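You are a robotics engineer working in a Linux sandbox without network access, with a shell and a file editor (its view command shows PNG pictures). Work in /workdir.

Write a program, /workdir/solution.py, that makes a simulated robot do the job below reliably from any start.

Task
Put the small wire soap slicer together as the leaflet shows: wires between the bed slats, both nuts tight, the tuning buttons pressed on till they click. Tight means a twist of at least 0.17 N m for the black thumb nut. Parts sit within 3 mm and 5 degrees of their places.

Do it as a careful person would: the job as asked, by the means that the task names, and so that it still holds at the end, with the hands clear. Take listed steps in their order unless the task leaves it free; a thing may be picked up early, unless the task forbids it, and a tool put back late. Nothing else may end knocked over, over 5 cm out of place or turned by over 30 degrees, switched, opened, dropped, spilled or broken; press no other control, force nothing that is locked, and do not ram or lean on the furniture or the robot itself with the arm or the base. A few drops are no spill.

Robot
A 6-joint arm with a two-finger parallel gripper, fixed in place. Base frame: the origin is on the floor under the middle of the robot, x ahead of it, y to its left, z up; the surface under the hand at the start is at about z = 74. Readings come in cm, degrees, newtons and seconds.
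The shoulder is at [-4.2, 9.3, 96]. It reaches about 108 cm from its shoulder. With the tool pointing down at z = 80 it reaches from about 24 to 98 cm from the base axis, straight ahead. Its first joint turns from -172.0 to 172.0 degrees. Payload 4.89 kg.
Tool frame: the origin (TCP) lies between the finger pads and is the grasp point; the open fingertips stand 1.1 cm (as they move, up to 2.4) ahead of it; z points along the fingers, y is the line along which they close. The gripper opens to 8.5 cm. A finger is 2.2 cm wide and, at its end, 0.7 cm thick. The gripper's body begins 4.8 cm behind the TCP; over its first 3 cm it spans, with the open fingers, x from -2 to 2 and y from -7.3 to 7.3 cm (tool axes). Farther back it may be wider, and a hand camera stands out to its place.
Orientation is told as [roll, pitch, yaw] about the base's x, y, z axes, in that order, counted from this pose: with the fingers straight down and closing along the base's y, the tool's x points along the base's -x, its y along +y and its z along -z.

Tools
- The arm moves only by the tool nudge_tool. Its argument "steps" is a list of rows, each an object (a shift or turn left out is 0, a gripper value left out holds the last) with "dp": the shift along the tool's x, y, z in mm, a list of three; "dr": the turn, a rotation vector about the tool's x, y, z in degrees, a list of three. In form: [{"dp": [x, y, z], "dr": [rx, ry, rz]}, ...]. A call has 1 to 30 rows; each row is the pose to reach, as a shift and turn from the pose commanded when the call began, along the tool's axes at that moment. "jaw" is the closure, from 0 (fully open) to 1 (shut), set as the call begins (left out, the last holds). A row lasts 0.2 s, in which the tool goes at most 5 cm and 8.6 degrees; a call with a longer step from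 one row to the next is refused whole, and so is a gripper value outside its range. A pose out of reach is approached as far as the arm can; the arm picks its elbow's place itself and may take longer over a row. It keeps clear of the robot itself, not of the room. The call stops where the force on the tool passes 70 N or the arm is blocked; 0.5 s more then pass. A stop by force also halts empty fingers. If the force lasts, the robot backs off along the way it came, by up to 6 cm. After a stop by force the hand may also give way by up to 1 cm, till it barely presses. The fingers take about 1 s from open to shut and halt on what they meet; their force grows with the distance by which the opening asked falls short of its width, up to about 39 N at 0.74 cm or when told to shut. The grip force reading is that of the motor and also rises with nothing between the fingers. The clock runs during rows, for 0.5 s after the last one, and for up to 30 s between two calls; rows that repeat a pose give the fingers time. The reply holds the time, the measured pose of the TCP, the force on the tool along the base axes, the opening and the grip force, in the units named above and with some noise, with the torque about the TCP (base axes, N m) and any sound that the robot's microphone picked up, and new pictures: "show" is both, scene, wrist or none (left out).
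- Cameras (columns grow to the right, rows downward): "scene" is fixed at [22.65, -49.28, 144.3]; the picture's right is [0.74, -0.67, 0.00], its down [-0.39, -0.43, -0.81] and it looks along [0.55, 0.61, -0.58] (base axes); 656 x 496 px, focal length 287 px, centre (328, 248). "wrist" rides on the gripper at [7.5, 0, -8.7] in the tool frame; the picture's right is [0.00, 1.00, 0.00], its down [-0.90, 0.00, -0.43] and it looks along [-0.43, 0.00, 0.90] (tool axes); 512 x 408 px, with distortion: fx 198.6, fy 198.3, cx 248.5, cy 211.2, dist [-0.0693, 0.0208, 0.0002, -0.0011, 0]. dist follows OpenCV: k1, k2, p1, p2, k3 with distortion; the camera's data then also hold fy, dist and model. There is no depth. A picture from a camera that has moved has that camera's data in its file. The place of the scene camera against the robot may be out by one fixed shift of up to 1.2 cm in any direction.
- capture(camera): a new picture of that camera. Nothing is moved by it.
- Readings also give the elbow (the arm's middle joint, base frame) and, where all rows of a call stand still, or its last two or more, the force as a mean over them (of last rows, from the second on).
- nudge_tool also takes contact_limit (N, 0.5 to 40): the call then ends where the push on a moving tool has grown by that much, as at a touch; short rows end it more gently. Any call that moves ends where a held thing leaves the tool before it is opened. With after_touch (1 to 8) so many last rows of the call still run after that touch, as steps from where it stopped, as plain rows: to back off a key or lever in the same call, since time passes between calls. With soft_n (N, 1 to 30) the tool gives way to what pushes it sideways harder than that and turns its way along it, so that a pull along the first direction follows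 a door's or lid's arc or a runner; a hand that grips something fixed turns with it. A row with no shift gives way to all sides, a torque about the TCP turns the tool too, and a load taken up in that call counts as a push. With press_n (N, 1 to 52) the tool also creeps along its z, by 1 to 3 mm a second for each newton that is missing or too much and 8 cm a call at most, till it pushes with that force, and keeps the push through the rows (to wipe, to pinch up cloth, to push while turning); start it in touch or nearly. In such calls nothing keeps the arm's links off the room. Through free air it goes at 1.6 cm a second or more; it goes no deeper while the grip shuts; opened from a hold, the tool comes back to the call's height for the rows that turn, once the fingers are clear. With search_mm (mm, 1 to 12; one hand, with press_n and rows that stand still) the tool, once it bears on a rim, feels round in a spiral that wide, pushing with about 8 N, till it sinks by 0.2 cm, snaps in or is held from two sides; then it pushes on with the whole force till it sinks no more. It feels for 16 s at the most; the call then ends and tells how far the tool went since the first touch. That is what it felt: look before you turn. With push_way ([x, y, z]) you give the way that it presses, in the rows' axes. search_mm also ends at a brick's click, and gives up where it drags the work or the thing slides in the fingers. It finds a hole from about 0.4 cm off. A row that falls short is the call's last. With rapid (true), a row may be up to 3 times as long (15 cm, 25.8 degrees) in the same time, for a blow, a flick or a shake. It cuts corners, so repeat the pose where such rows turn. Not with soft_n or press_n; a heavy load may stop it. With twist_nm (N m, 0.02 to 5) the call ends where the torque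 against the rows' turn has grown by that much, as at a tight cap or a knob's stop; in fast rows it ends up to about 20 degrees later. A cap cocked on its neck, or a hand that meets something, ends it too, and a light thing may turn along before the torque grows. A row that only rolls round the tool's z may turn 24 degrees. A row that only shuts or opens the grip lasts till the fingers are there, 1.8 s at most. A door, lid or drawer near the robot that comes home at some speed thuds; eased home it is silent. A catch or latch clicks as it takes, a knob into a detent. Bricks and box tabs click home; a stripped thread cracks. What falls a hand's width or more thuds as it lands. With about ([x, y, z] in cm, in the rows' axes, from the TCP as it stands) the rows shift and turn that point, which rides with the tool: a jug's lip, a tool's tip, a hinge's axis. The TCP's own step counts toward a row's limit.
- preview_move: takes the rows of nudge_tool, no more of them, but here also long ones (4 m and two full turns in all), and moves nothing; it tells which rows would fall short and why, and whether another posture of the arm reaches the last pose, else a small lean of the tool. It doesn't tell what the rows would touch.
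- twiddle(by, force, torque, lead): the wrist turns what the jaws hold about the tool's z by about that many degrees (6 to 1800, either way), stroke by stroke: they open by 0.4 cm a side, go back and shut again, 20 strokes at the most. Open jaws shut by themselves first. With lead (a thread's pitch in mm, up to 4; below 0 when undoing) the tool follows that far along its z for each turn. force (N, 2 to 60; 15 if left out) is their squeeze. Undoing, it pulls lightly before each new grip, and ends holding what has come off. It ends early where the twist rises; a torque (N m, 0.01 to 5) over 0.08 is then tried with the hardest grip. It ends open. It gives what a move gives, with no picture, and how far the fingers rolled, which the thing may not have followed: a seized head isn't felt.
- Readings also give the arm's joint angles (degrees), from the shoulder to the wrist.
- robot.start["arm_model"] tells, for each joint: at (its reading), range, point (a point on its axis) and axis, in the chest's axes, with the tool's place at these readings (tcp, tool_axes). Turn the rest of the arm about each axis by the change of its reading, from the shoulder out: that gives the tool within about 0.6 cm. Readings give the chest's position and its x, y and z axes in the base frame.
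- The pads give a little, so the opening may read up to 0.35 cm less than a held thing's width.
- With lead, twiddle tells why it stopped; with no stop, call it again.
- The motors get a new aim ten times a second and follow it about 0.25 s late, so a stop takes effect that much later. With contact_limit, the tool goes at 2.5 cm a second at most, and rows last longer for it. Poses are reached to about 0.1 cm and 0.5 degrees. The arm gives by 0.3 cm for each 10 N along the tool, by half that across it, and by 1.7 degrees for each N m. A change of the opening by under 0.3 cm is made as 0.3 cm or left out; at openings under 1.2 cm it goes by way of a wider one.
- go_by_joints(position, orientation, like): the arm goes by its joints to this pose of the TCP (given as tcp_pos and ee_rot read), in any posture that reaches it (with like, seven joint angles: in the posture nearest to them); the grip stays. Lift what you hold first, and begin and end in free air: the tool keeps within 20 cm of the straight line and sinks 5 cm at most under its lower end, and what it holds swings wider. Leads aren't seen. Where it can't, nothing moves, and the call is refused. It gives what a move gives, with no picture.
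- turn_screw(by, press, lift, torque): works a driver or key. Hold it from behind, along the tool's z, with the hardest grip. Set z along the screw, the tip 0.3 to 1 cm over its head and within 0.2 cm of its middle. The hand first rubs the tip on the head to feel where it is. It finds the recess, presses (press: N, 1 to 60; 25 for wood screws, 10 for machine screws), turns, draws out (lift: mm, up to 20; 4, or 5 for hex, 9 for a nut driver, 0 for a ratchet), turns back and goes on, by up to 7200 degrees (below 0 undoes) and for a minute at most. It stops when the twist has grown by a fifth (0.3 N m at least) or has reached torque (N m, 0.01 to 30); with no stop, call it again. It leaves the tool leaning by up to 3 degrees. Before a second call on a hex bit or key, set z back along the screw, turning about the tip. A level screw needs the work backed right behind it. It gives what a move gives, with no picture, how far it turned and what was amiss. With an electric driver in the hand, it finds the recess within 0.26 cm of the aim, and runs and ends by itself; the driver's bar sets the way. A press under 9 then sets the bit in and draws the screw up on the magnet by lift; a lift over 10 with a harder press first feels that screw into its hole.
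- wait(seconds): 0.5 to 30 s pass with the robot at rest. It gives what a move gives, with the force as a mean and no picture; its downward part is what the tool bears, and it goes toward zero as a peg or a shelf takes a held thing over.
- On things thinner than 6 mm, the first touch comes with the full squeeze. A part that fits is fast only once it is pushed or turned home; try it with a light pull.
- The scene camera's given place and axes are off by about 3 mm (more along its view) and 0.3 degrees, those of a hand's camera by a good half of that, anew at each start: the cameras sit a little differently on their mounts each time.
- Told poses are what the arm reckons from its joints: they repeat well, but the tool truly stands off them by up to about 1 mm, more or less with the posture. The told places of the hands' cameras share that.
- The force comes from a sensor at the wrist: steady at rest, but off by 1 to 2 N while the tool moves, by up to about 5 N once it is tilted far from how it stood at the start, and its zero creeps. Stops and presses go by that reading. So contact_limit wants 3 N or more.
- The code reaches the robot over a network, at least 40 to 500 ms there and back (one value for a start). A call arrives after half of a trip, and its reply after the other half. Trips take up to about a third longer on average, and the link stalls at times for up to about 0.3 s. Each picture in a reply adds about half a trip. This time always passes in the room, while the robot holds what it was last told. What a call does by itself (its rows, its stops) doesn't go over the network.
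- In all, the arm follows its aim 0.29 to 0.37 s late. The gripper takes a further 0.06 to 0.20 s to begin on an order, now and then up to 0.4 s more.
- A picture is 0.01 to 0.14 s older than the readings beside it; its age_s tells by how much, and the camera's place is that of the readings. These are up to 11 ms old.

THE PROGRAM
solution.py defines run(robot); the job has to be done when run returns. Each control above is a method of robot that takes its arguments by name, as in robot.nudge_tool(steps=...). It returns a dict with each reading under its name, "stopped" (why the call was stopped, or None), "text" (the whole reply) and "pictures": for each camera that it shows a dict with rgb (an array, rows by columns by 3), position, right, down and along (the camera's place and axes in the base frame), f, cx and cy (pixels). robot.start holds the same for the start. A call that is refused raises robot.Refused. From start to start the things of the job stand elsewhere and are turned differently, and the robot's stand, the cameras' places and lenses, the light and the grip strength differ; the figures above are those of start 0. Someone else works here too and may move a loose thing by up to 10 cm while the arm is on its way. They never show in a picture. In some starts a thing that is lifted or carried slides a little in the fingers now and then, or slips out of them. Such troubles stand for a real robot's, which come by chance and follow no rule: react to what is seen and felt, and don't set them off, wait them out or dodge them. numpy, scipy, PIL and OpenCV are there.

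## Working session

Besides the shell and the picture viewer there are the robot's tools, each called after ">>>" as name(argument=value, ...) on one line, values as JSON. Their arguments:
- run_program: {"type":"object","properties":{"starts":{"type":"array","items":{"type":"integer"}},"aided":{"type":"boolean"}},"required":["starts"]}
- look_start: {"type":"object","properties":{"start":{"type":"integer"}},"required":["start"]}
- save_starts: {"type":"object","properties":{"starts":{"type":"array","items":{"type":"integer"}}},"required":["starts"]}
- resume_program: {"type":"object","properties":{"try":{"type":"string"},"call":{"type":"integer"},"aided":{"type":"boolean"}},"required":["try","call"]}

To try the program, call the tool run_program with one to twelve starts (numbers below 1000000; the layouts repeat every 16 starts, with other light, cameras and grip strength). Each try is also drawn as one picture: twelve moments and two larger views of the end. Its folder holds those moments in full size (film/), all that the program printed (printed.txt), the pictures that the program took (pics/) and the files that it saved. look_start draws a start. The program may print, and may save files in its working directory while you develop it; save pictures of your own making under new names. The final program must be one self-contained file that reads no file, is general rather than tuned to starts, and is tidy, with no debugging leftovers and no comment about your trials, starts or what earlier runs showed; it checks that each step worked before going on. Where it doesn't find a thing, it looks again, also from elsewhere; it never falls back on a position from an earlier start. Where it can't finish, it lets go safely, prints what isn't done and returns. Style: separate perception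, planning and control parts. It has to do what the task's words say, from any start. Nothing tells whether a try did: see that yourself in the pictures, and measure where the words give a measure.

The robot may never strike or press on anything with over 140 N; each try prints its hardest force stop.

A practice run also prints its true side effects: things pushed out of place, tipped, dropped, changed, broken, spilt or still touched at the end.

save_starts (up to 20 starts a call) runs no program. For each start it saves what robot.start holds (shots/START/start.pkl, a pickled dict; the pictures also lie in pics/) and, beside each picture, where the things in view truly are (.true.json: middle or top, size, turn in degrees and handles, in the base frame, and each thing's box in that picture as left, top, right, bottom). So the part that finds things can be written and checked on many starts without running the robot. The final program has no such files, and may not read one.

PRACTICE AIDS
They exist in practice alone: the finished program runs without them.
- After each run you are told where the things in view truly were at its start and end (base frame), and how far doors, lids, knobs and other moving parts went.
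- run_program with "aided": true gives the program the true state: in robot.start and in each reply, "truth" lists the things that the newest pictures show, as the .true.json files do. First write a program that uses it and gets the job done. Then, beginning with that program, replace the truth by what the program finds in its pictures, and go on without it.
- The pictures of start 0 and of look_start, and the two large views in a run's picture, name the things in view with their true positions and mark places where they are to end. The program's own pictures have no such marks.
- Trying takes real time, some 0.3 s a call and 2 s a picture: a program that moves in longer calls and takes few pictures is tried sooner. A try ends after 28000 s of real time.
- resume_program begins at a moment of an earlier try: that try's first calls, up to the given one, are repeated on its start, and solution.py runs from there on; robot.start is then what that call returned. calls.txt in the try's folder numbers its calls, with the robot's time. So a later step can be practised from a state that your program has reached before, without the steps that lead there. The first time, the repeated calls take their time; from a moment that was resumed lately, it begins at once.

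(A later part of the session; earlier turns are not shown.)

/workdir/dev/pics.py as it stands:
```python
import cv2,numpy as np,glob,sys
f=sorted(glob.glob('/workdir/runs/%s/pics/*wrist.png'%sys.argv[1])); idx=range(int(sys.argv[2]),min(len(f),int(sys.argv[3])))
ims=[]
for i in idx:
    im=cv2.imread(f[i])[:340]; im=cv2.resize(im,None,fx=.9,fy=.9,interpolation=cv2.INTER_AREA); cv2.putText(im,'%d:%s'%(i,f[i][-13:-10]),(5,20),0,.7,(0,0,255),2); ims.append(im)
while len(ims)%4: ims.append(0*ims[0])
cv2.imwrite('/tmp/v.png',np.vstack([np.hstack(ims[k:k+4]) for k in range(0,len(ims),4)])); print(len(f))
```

View /tmp/w.png

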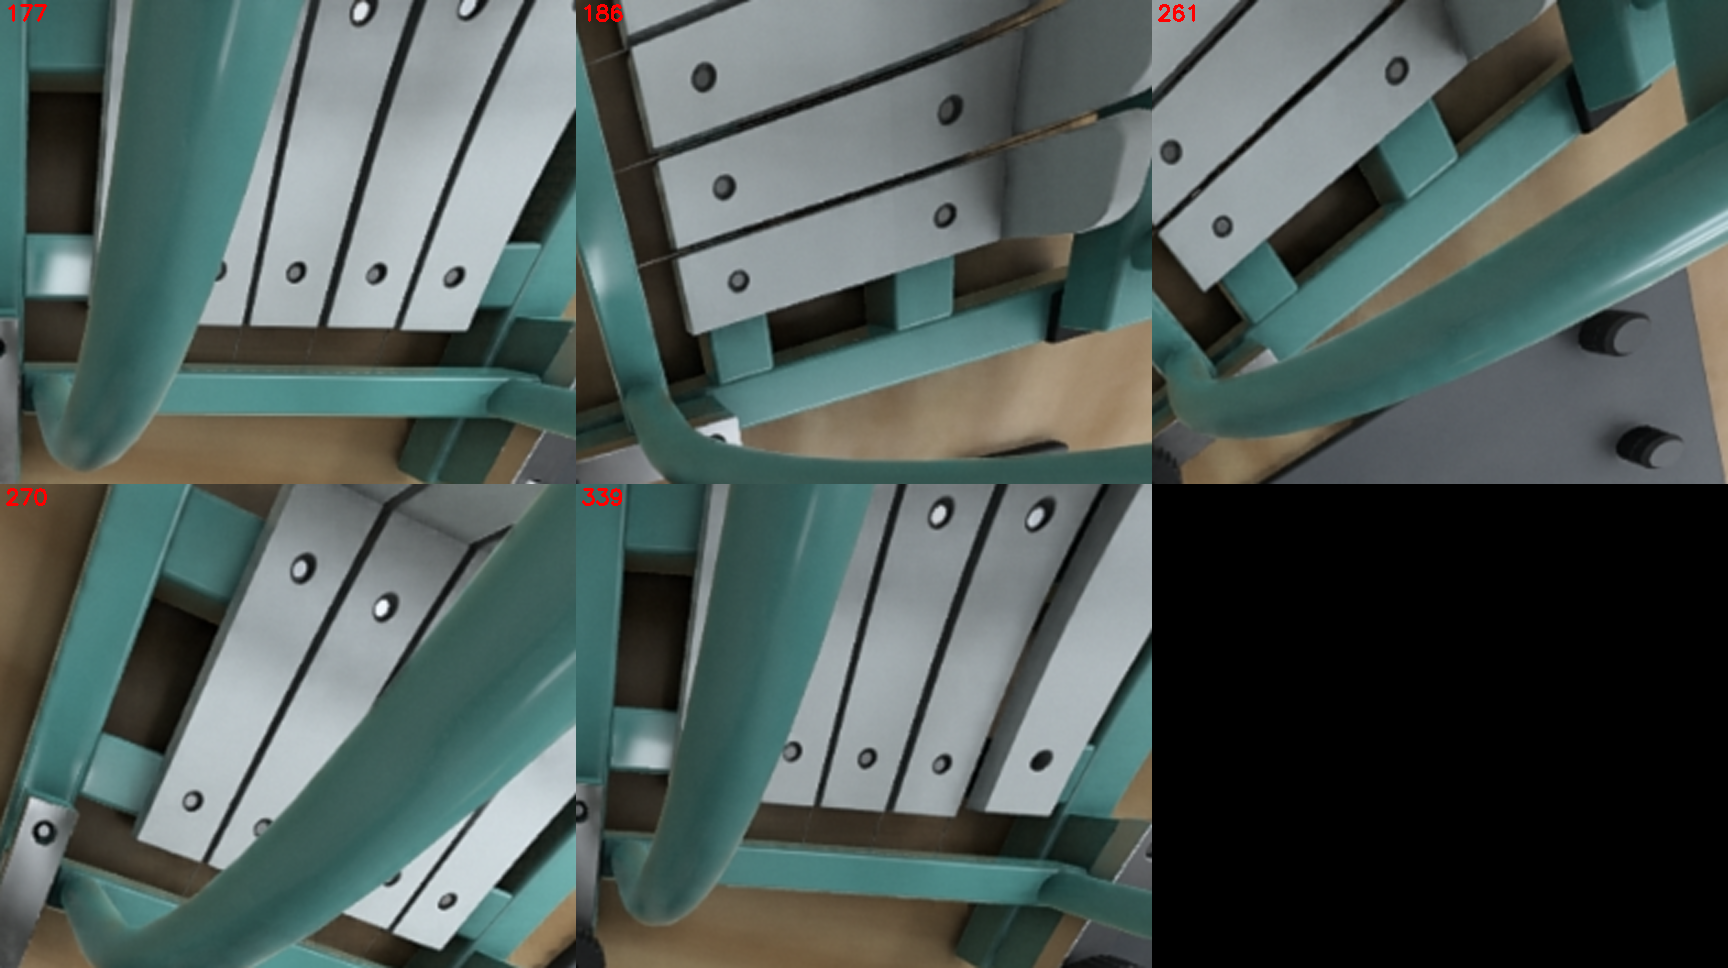

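View /tmp/v.png

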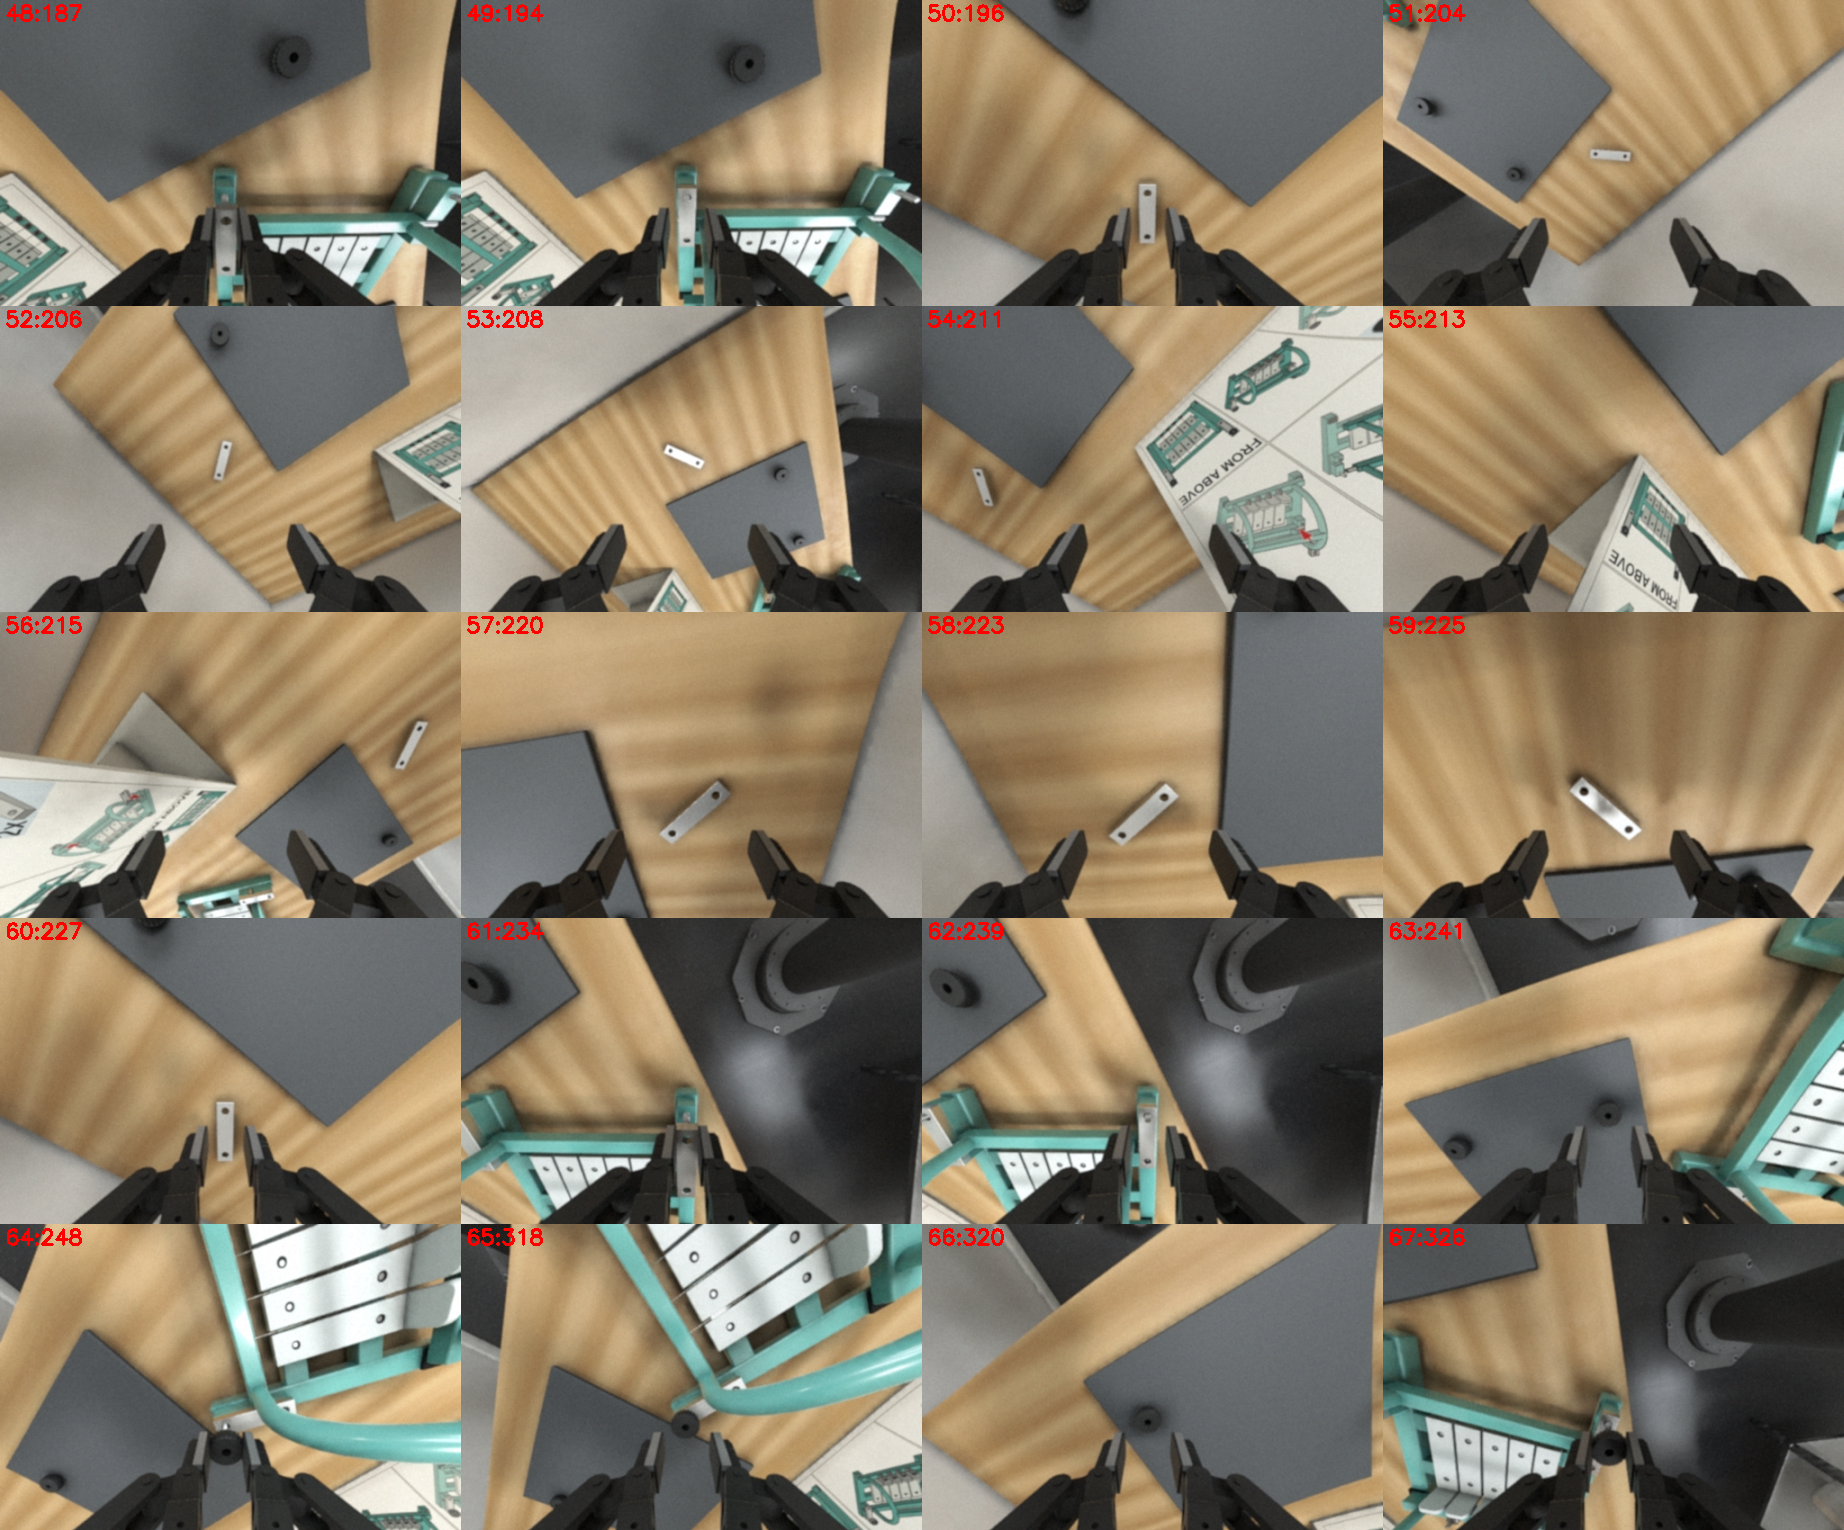

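```bash
cd /workdir && cp solution.py /workdir/dev/final_029.py; cat runs/029_start93/pics/270_wrist.json | head -c 600; echo; awk '{d=$2-p; p=$2; if($1>=240 && $1<=335) printf "%s:%s(%.1f)%s ", $1,$2,d,($4=="nudge_tool"?"":"J")}' runs/029_start93/calls.txt; echo; python dev/pics.py 029_start89 67 71
```

```text
{"position": [52.76, 51.89, 92.29], "right": [-0.9393, 0.3433, 0.0001], "down": [0.3097, 0.8472, 0.4317], "along": [0.1481, 0.4056, -0.902], "f": 198.6, "cx": 248.5, "cy": 211.2, "fy": 198.3, "dist": [-0.0693, 0.0208, 0.0002, -0.0011, 0], "model": "radial", "age_s": 0.124}
240:668.8(4.7) 241:673.1(4.3) 242:677.6(4.5) 243:681.0(3.4) 244:685.0(4.0) 245:688.9(3.9) 246:693.4(4.5) 247:697.1(3.7) 248:701.9(4.8) 249:705.4(3.5) 250:709.9(4.5) 251:713.2(3.3) 252:717.3(4.1) 253:720.6(3.3) 254:725.3(4.7) 255:729.2(3.9) 256:733.7(4.5) 257:737.3(3.6) 258:741.8(4.5) 259:745.5(3.7) 260:749.6(4.1) 261:753.8(4.2) 262:758.3(4.5) 263:761.6(3.3) 264:765.7(4.1) 265:770.2(4.5) 266:774.9(4.7) 267:778.8(3.9) 268:783.3(4.5) 269:786.6(3.3) 270:790.8(4.2) 271:794.1(3.3) 272:798.9(4.8) 273:803.2(4.3) 274:807.7(4.5) 275:811.4(3.7) 276:815.5(4.1) 277:819.6(4.1) 278:820.7(1.1)J 279:824.8(4.1) 280:826.7(1.9) 281:827.8(1.1) 282:828.9(1.1) 283:830.0(1.1) 284:831.1(1.1) 285:832.2(1.1) 286:833.3(1.1) 287:835.8(2.5) 288:837.3(1.5) 289:838.5(1.2) 290:844.7(6.2) 291:845.8(1.1) 292:847.5(1.7) 293:849.4(1.9) 294:851.5(2.1) 295:853.0(1.5) 296:857.3(4.3) 297:858.4(1.1) 298:860.1(1.7)J 299:862.9(2.8) 300:864.0(1.1)J 301:865.7(1.7) 302:867.2(1.5) 303:869.1(1.9) 304:870.4(1.3)J 305:872.9(2.5) 306:874.0(1.1)J 307:875.1(1.1) 308:876.2(1.1) 309:877.3(1.1) 310:878.4(1.1) 311:879.5(1.1) 312:880.6(1.1) 313:882.1(1.5) 314:883.2(1.1) 315:888.8(5.6) 316:889.9(1.1) 317:891.6(1.7) 318:893.5(1.9) 319:895.9(2.4) 320:897.4(1.5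) 321:902.8(5.4) 322:904.0(1.2) 323:905.6(1.6)J 324:908.4(2.8) 325:909.5(1.1)J 326:911.4(1.9) 327:912.9(1.5) 328:914.8(1.9) 329:915.9(1.1)J 330:918.3(2.4) 331:919.4(1.1)J 332:920.5(1.1) 333:921.6(1.1) 334:922.7(1.1) 335:924.0(1.3) 
84
```

View /tmp/v.png

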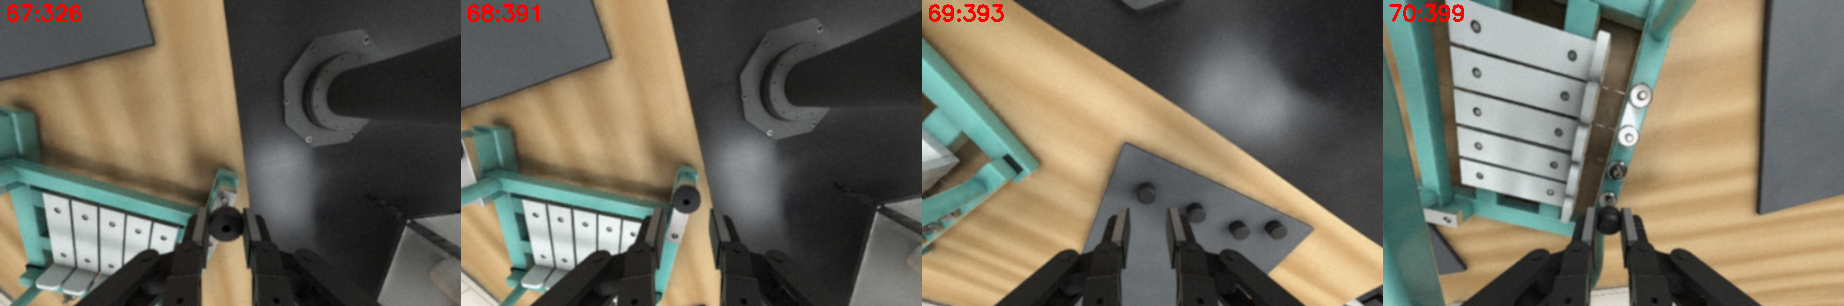

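```bash
cd /workdir && python - <<'EOF'
import cv2,numpy as np,glob
f=sorted(glob.glob('runs/029_start89/pics/*wrist.png'))
r=[]
for i in (70,71,73,74,76,77,79,80,81,82,83):
    im=cv2.imread(f[i])[0:300,40:340] if i<81 else cv2.imread(f[i])[40:340,106:406]; im=cv2.resize(im,None,fx=1.5,fy=1.5,interpolation=cv2.INTER_CUBIC); cv2.putText(im,f[i][-13:-10],(5,20),0,.7,(0,0,255),2); r.append(im)
r.append(0*r[0])
cv2.imwrite('/tmp/v.png',np.vstack([np.hstack(r[k:k+4]) for k in (0,4,8)]))
EOF
awk '{d=$2-p; p=$2; if($1>=205 && $1<=240) printf "%s:%s(%.1f)%s ", $1,$2,d,($4=="nudge_tool"?"":"J")}' runs/029_start93/calls.txt
```

```text
205:584.7(2.1) 206:585.8(1.1) 207:586.9(1.1) 208:588.0(1.1) 209:589.1(1.1) 210:590.2(1.1) 211:591.3(1.1) 212:592.4(1.1) 213:593.5(1.1) 214:594.6(1.1) 215:596.6(2.0) 216:598.1(1.5) 217:599.2(1.1) 218:606.4(7.2) 219:607.5(1.1) 220:609.2(1.7) 221:611.1(1.9) 222:613.2(2.1) 223:614.7(1.5) 224:619.5(4.8) 225:620.6(1.1) 226:622.3(1.7)J 227:624.4(2.1) 228:625.5(1.1)J 229:628.0(2.5) 230:629.5(1.5) 231:630.6(1.1) 232:635.2(4.6) 233:639.1(3.9) 234:643.8(4.7) 235:647.3(3.5) 236:652.0(4.7) 237:655.5(3.5) 238:659.8(4.3) 239:664.1(4.3) 240:668.8(4.7) 
```

View /tmp/v.png

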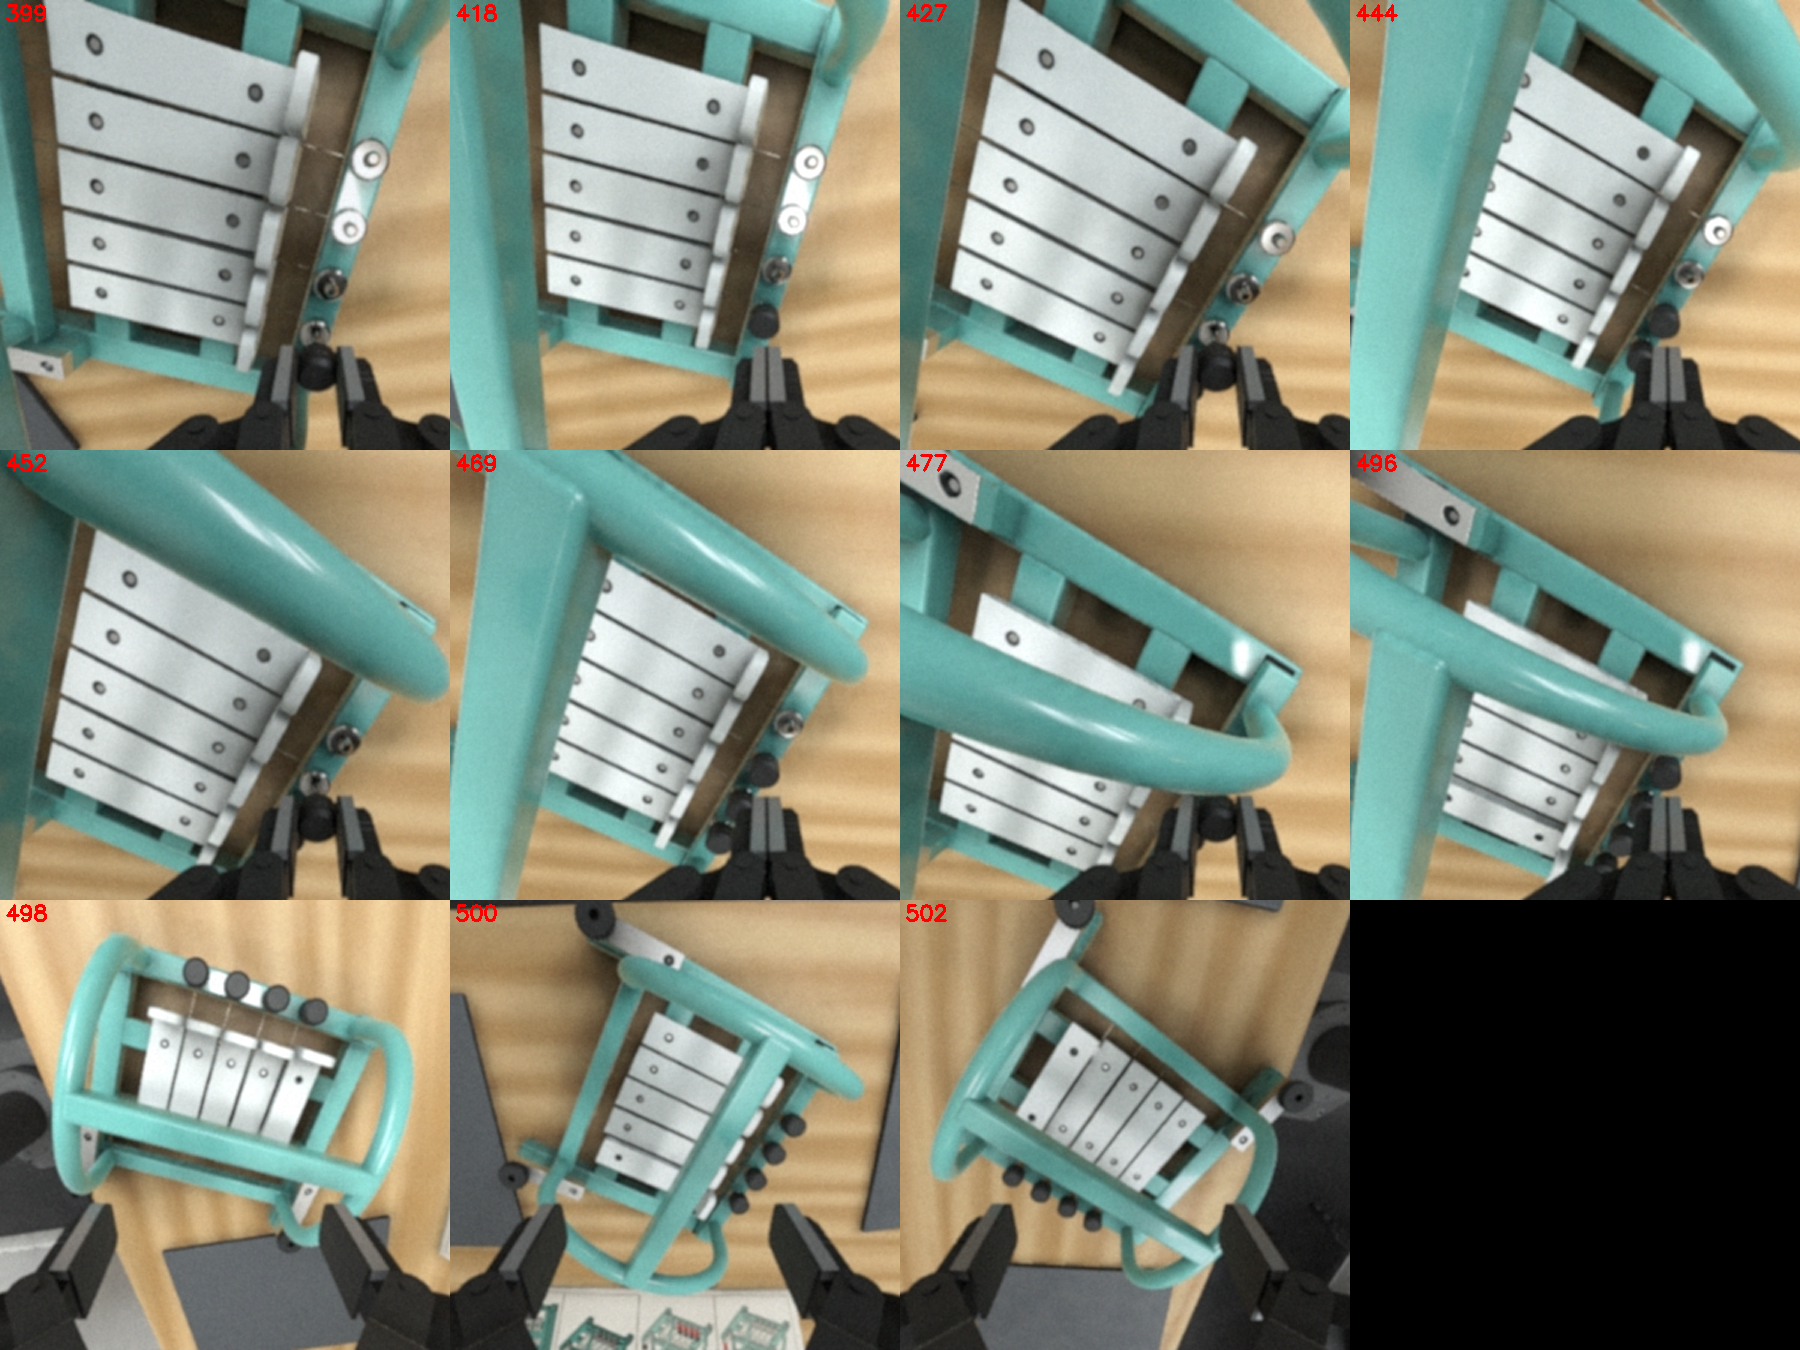

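```bash
cd /workdir && awk '{d=$2-p; p=$2; if($1>=418) printf "%s:%s(%.1f)%s ", $1,$2,d,($4=="nudge_tool"?"":"J")}' runs/029_start89/calls.txt; cat > solution.py <<'EOF'
def run(robot):
    print(robot.start["text"])
    r = robot.capture(camera="wrist")
    print([t["centre"] for t in r["truth"] if "slat" in t["name"]])
EOF
```

```text
418:1042.3(5.1) 419:1043.2(0.9) 420:1044.5(1.3) 421:1046.1(1.6) 422:1047.8(1.7) 423:1049.0(1.2) 424:1053.8(4.8) 425:1054.6(0.8) 426:1056.0(1.4)J 427:1058.0(2.0) 428:1058.8(0.8)J 429:1066.3(7.5) 430:1067.1(0.8)J 431:1068.6(1.5) 432:1069.8(1.2) 433:1071.7(1.9) 434:1072.6(0.9)J 435:1074.7(2.1) 436:1075.6(0.9)J 437:1076.4(0.8) 438:1077.3(0.9) 439:1078.1(0.8) 440:1079.0(0.9) 441:1079.8(0.8) 442:1081.1(1.3) 443:1082.0(0.9) 444:1087.1(5.1) 445:1087.9(0.8) 446:1092.1(4.2) 447:1093.0(0.9) 448:1097.2(4.2) 449:1098.0(0.8) 450:1102.0(4.0) 
```

>>> resume_program(try="029_start89", call=434, aided=true)

```text
start 89: the program ran to its end; ended at 1073 s after 1 calls; force stops 0; side effects: none; picture: runs/030_start89/film.png
truly, at the start (base frame, cm): slicer frame middle [39.8, 51.1, 76.8], turned -162.0 degrees; four wire arm middle [18.6, 79.6, 81.0], turned -39.0 degrees; bed slat middle [61.0, 44.7, 76.7], turned -45.0 degrees; bed slat middle [64.4, 41.4, 76.7], turned -45.0 degrees; bed slat middle [67.7, 38.0, 76.7], turned -45.0 degrees; bed slat middle [71.0, 34.7, 76.7], turned -45.0 degrees; bed slat middle [74.3, 31.4, 76.7], turned -45.0 degrees; bearing strap middle [80.8, 24.2, 74.4], turned 83.0 degrees; bearing strap middle [53.7, 21.6, 75.1], turned 117.0 degrees; tuning button middle [3.4, 71.3, 75.5], turned 11.0 degrees; tuning button middle [7.5, 70.2, 75.5], turned -39.0 degrees; tuning button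 middle [11.8, 66.7, 75.5], turned -39.0 degrees; tuning button middle [16.0, 63.3, 75.5], turned -39.0 degrees; black thumb nut middle [51.3, 33.7, 75.5], turned -45.0 degrees; black thumb nut middle [63.3, 21.7, 75.5], turned -45.0 degrees; slicer parts board middle [63.0, 33.3, 74.4], turned -45.0 degrees
truly, at the end (base frame, cm): slicer frame middle [39.7, 51.1, 76.8], turned -162.0 degrees; four wire arm middle [39.2, 52.7, 82.8], turned -162.0 degrees; bed slat middle [44.8, 54.1, 78.1], turned -162.0 degrees; bed slat middle [42.0, 53.2, 78.1], turned -162.0 degrees; bed slat middle [39.3, 52.3, 78.1], turned -162.0 degrees; bed slat middle [36.6, 51.5, 78.1], turned -162.0 degrees; bed slat middle [33.9, 50.7, 78.1], turned -162.0 degrees; bearing strap middle [32.0, 41.0, 78.4], turned -163.0 degrees; bearing strap middle [51.7, 47.3, 78.4], turned -163.0 degrees; tuning button middle [32.7, 59.1, 79.8], turned -28.0 degrees; tuning button middle [35.4, 59.9, 79.7], turned -66.0 degrees; tuning button middle [38.1, 60.8, 79.7], turned -66.0 degrees; tuning button middle [40.9, 61.7, 79.7], turned -81.0 degrees; black thumb nut middle [52.6, 44.8, 79.6], turned -86.0 degrees; black thumb nut middle [32.8, 38.5, 79.6], turned 56.0 degrees; slicer arm board middle [16.2, 76.6, 74.4], turned -39.0 degrees
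t: 1072.6
tcp_pos: [32.53, 59.12, 84.04]
ee_rot: [-0.2, -0.1, 47.7]
ft_force: [-0.2, -0.1, 0.2]
wrist_torque: [-0.01, -0.05, 0.04]
width: 0.0
grasp_force: 24.6
joint angles: [54.0, 31.7, 0.0, 95.9, 127.7, 90.2, 6.2]
elbow: [18.61, 18.51, 132.21]
chest position: [0.0, 0.01, 96.0]
chest axes: [[1.0, 0.0, 0.0], [0.0, 1.0, 0.0], [0.0, 0.0, 1.0]]
[[44.8, 54.1, 78.1], [42.0, 53.2, 78.1], [39.3, 52.3, 78.1], [36.6, 51.5, 78.1], [33.9, 50.7, 78.1]]
```

```bash
cd /workdir && cat > solution.py <<'EOF'
def run(robot):
    def show(r):
        print(r["t"], r["tcp_pos"], r["ft_force"], [l for l in r["text"].split("\n") if "heard" in l or "stopped" in l],
              [(t["name"][:9], t["centre"], t["yaw"]) for t in r.get("truth", []) if "frame" in t["name"]],
              [t["centre"] for t in r.get("truth", []) if "slat" in t["name"]][:2])
    show(robot.start)
    show(robot.capture(camera="wrist"))
EOF
```

```text
(no output)
```

>>> resume_program(try="029_start89", call=439, aided=true)

```text
start 89: the program crashed; ended at 1078 s after 1 calls; force stops 0; side effects: wc button is still touched; picture: runs/031_start89/film.png
truly, at the start (base frame, cm): slicer frame middle [39.8, 51.1, 76.8], turned -162.0 degrees; four wire arm middle [18.6, 79.6, 81.0], turned -39.0 degrees; bed slat middle [61.0, 44.7, 76.7], turned -45.0 degrees; bed slat middle [64.4, 41.4, 76.7], turned -45.0 degrees; bed slat middle [67.7, 38.0, 76.7], turned -45.0 degrees; bed slat middle [71.0, 34.7, 76.7], turned -45.0 degrees; bed slat middle [74.3, 31.4, 76.7], turned -45.0 degrees; bearing strap middle [80.8, 24.2, 74.4], turned 83.0 degrees; bearing strap middle [53.7, 21.6, 75.1], turned 117.0 degrees; tuning button middle [3.4, 71.3, 75.5], turned 11.0 degrees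; tuning button middle [7.5, 70.2, 75.5], turned -39.0 degrees; tuning button middle [11.8, 66.7, 75.5], turned -39.0 degrees; tuning button middle [16.0, 63.3, 75.5], turned -39.0 degrees; black thumb nut middle [51.3, 33.7, 75.5], turned -45.0 degrees; black thumb nut middle [63.3, 21.7, 75.5], turned -45.0 degrees; slicer parts board middle [63.0, 33.3, 74.4], turned -45.0 degrees
truly, at the end (base frame, cm): slicer frame middle [39.7, 51.1, 76.8], turned -162.0 degrees; four wire arm middle [39.2, 52.7, 82.8], turned -162.0 degrees; bed slat middle [44.7, 54.3, 78.4], turned -162.0 degrees; bed slat middle [42.0, 53.3, 78.1], turned -162.0 degrees; bed slat middle [39.3, 52.4, 78.1], turned -162.0 degrees; bed slat middle [36.6, 51.5, 78.1], turned -162.0 degrees; bed slat middle [33.9, 50.7, 78.1], turned -162.0 degrees; bearing strap middle [32.1, 41.0, 78.4], turned -162.0 degrees; bearing strap middle [51.8, 47.4, 78.4], turned -163.0 degrees; tuning button middle [35.4, 60.0, 79.7], turned -66.0 degrees; tuning button middle [38.1, 60.8, 79.7], turned -66.0 degrees; tuning button middle [40.9, 61.7, 79.7], turned -81.0 degrees; black thumb nut middle [52.6, 44.8, 79.6], turned -85.0 degrees; black thumb nut middle [32.8, 38.5, 79.6], turned 56.0 degrees; slicer arm board middle [16.2, 76.6, 74.4], turned -39.0 degrees; soap slicer leaflet middle [67.6, 73.2, 87.3], turned -47.0 degrees
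1078.1 [32.53, 59.18, 82.85] [-2.2, -1.9, 15.4] [] [('slicer fr', [39.7, 51.1, 76.8], -162.0)] [[44.7, 54.3, 78.3], [42.0, 53.3, 78.1]]
Traceback (most recent call last):
  File "solution.py", line 7, in run
    show(robot.capture(camera="wrist"))
    ~~~~^^^^^^^^^^^^^^^^^^^^^^^^^^^^^^^
  File "solution.py", line 3, in show
    print(r["t"], r["tcp_pos"], r["ft_force"], [l for l in r["text"].split("\n") if "heard" in l or "stopped" in l],
          ~^^^^^
KeyError: 't'
```

```bash
cd /workdir && cat > solution.py <<'EOF'
def run(robot):
    def show(r):
        print(r["t"], r["tcp_pos"], r["ft_force"], r["wrist_torque"], [l for l in r["text"].split("\n") if "heard" in l or "stopped" in l],
              [(t["centre"], t["yaw"]) for t in r.get("truth", []) if "frame" in t["name"] or "wire" in t["name"]],
              [(t["centre"], t["foot_top_z"]) for t in r.get("truth", []) if "slat" in t["name"]][:2])
    show(robot.start)
    print([t for t in robot.start["truth"] if "slat" in t["name"]][:1])
    for k in range(4):
        show(robot.nudge_tool(steps=[{"dp": [0, 0, 0]}], show="wrist"))
    for k in range(3):
        show(robot.nudge_tool(steps=[{"dp": [0, 0, 2.5]}], show="wrist"))
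        show(robot.nudge_tool(steps=[{"dp": [0, 0, 0]}], show="wrist"))
    show(robot.nudge_tool(steps=[{"dp": [0, 0, -20]}], show="wrist"))
EOF
```

```text
(no output)
```

>>> resume_program(try="029_start89", call=438, aided=true)

```text
start 89: the program ran to its end; ended at 1087 s after 11 calls; force stops 0; side effects: none; picture: runs/032_start89/film.png
truly, at the start (base frame, cm): slicer frame middle [39.8, 51.1, 76.8], turned -162.0 degrees; four wire arm middle [18.6, 79.6, 81.0], turned -39.0 degrees; bed slat middle [61.0, 44.7, 76.7], turned -45.0 degrees; bed slat middle [64.4, 41.4, 76.7], turned -45.0 degrees; bed slat middle [67.7, 38.0, 76.7], turned -45.0 degrees; bed slat middle [71.0, 34.7, 76.7], turned -45.0 degrees; bed slat middle [74.3, 31.4, 76.7], turned -45.0 degrees; bearing strap middle [80.8, 24.2, 74.4], turned 83.0 degrees; bearing strap middle [53.7, 21.6, 75.1], turned 117.0 degrees; tuning button middle [3.4, 71.3, 75.5], turned 11.0 degrees; tuning button middle [7.5, 70.2, 75.5], turned -39.0 degrees; tuning button middle [11.8, 66.7, 75.5], turned -39.0 degrees; tuning button middle [16.0, 63.3, 75.5], turned -39.0 degrees; black thumb nut middle [51.3, 33.7, 75.5], turned -45.0 degrees; black thumb nut middle [63.3, 21.7, 75.5], turned -45.0 degrees; slicer parts board middle [63.0, 33.3, 74.4], turned -45.0 degrees
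truly, at the end (base frame, cm): slicer frame middle [39.7, 51.1, 76.8], turned -162.0 degrees; four wire arm middle [39.2, 52.7, 82.8], turned -162.0 degrees; bed slat middle [44.8, 54.1, 78.1], turned -162.0 degrees; bed slat middle [42.0, 53.2, 78.1], turned -162.0 degrees; bed slat middle [39.3, 52.3, 78.1], turned -162.0 degrees; bed slat middle [36.6, 51.5, 78.1], turned -162.0 degrees; bed slat middle [33.9, 50.7, 78.1], turned -162.0 degrees; bearing strap middle [32.0, 41.0, 78.4], turned -163.0 degrees; bearing strap middle [51.7, 47.3, 78.4], turned -163.0 degrees; tuning button middle [32.7, 59.1, 79.7], turned -28.0 degrees; tuning button middle [35.4, 60.0, 79.7], turned -66.0 degrees; tuning button middle [38.1, 60.8, 79.7], turned -66.0 degrees; tuning button middle [40.9, 61.7, 79.7], turned -81.0 degrees; black thumb nut middle [52.6, 44.8, 79.6], turned -86.0 degrees; black thumb nut middle [32.8, 38.5, 79.6], turned 56.0 degrees; slicer arm board middle [16.2, 76.6, 74.4], turned -39.0 degrees
([39.2, 52.7, 82.8], -162.0)] [([44.8, 54.1, 78.1], [76.2, 80.0]), ([42.0, 53.2, 78.1], [76.2, 80.0])]
[{'name': 'bed slat', 'centre': [44.8, 54.1, 78.1], 'size': [2.6, 11.1, 3.8], 'yaw': -162.0, 'tilt': 0, 'foot_top_z': [76.2, 80.0]}]
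1078.1 [32.54, 59.16, 82.86] [-1.3, -0.9, 11.0] [-0.17, 0.05, 0.03] [] [([39.7, 51.1, 76.8], -162.0), ([39.2, 52.7, 82.8], -162.0)] [([44.8, 54.1, 78.1], [76.2, 80.0]), ([42.0, 53.2, 78.1], [76.2, 80.0])]
1079.0 [32.54, 59.16, 82.86] [-1.4, -0.9, 10.9] [-0.16, 0.04, 0.04] [] [([39.7, 51.1, 76.8], -162.0), ([39.2, 52.7, 82.8], -162.0)] [([44.8, 54.1, 78.1], [76.2, 80.0]), ([42.0, 53.2, 78.1], [76.2, 80.0])]
1079.9 [32.54, 59.16, 82.86] [-1.3, -0.6, 10.9] [-0.2, 0.05, 0.04] [] [([39.7, 51.1, 76.8], -162.0), ([39.2, 52.7, 82.8], -162.0)] [([44.8, 54.1, 78.1], [76.2, 80.0]), ([42.0, 53.2, 78.1], [76.2, 80.0])]
1080.8 [32.54, 59.16, 82.86] [-1.2, -0.6, 11.0] [-0.2, 0.06, 0.03] [] [([39.7, 51.1, 76.8], -162.0), ([39.2, 52.7, 82.8], -162.0)] [([44.8, 54.1, 78.1], [76.2, 80.0]), ([42.0, 53.2, 78.1], [76.2, 80.0])]
1081.7 [32.53, 59.17, 82.85] [-2.2, -2.3, 15.2] [-0.22, 0.08, 0.03] [] [([39.7, 51.1, 76.8], -162.0), ([39.2, 52.7, 82.8], -162.0)] [([44.8, 54.1, 78.1], [76.2, 80.0]), ([42.0, 53.2, 78.1], [76.2, 80.0])]
1082.6 [32.53, 59.18, 82.85] [-2.5, -2.1, 15.0] [-0.23, 0.05, 0.03] [] [([39.7, 51.1, 76.8], -162.0), ([39.2, 52.7, 82.8], -162.0)] [([44.8, 54.1, 78.1], [76.2, 80.0]), ([42.0, 53.2, 78.1], [76.2, 80.0])]
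1083.5 [32.52, 59.16, 82.75] [-3.2, -1.7, 17.4] [-0.15, 0.13, 0.04] ['heard: snap'] [([39.7, 51.1, 76.8], -162.0), ([39.2, 52.7, 82.8], -162.0)] [([44.8, 54.1, 78.1], [76.2, 80.0]), ([42.0, 53.2, 78.1], [76.2, 80.0])]
1084.4 [32.52, 59.16, 82.75] [-3.5, -1.8, 17.9] [-0.17, 0.1, 0.04] [] [([39.7, 51.1, 76.8], -162.0), ([39.2, 52.7, 82.8], -162.0)] [([44.8, 54.1, 78.1], [76.2, 80.0]), ([42.0, 53.2, 78.1], [76.2, 80.0])]
1085.3 [32.52, 59.17, 82.74] [-3.4, -4.7, 24.2] [-0.2, 0.11, 0.04] [] [([39.7, 51.1, 76.8], -162.0), ([39.2, 52.7, 82.8], -162.0)] [([44.8, 54.1, 78.1], [76.2, 80.0]), ([42.0, 53.2, 78.1], [76.2, 80.0])]
1086.2 [32.52, 59.17, 82.74] [-3.5, -4.8, 24.3] [-0.18, 0.08, 0.03] [] [([39.7, 51.1, 76.8], -162.0), ([39.2, 52.7, 82.8], -162.0)] [([44.8, 54.1, 78.1], [76.2, 80.0]), ([42.0, 53.2, 78.1], [76.2, 80.0])]
1087.1 [32.55, 59.17, 83.66] [-0.1, 0.7, -0.8] [-0.13, -0.02, 0.02] [] [([39.7, 51.1, 76.8], -162.0), ([39.2, 52.7, 82.8], -162.0)] [([44.8, 54.1, 78.1], [76.2, 80.0]), ([42.0, 53.2, 78.1], [76.2, 80.0])]
```

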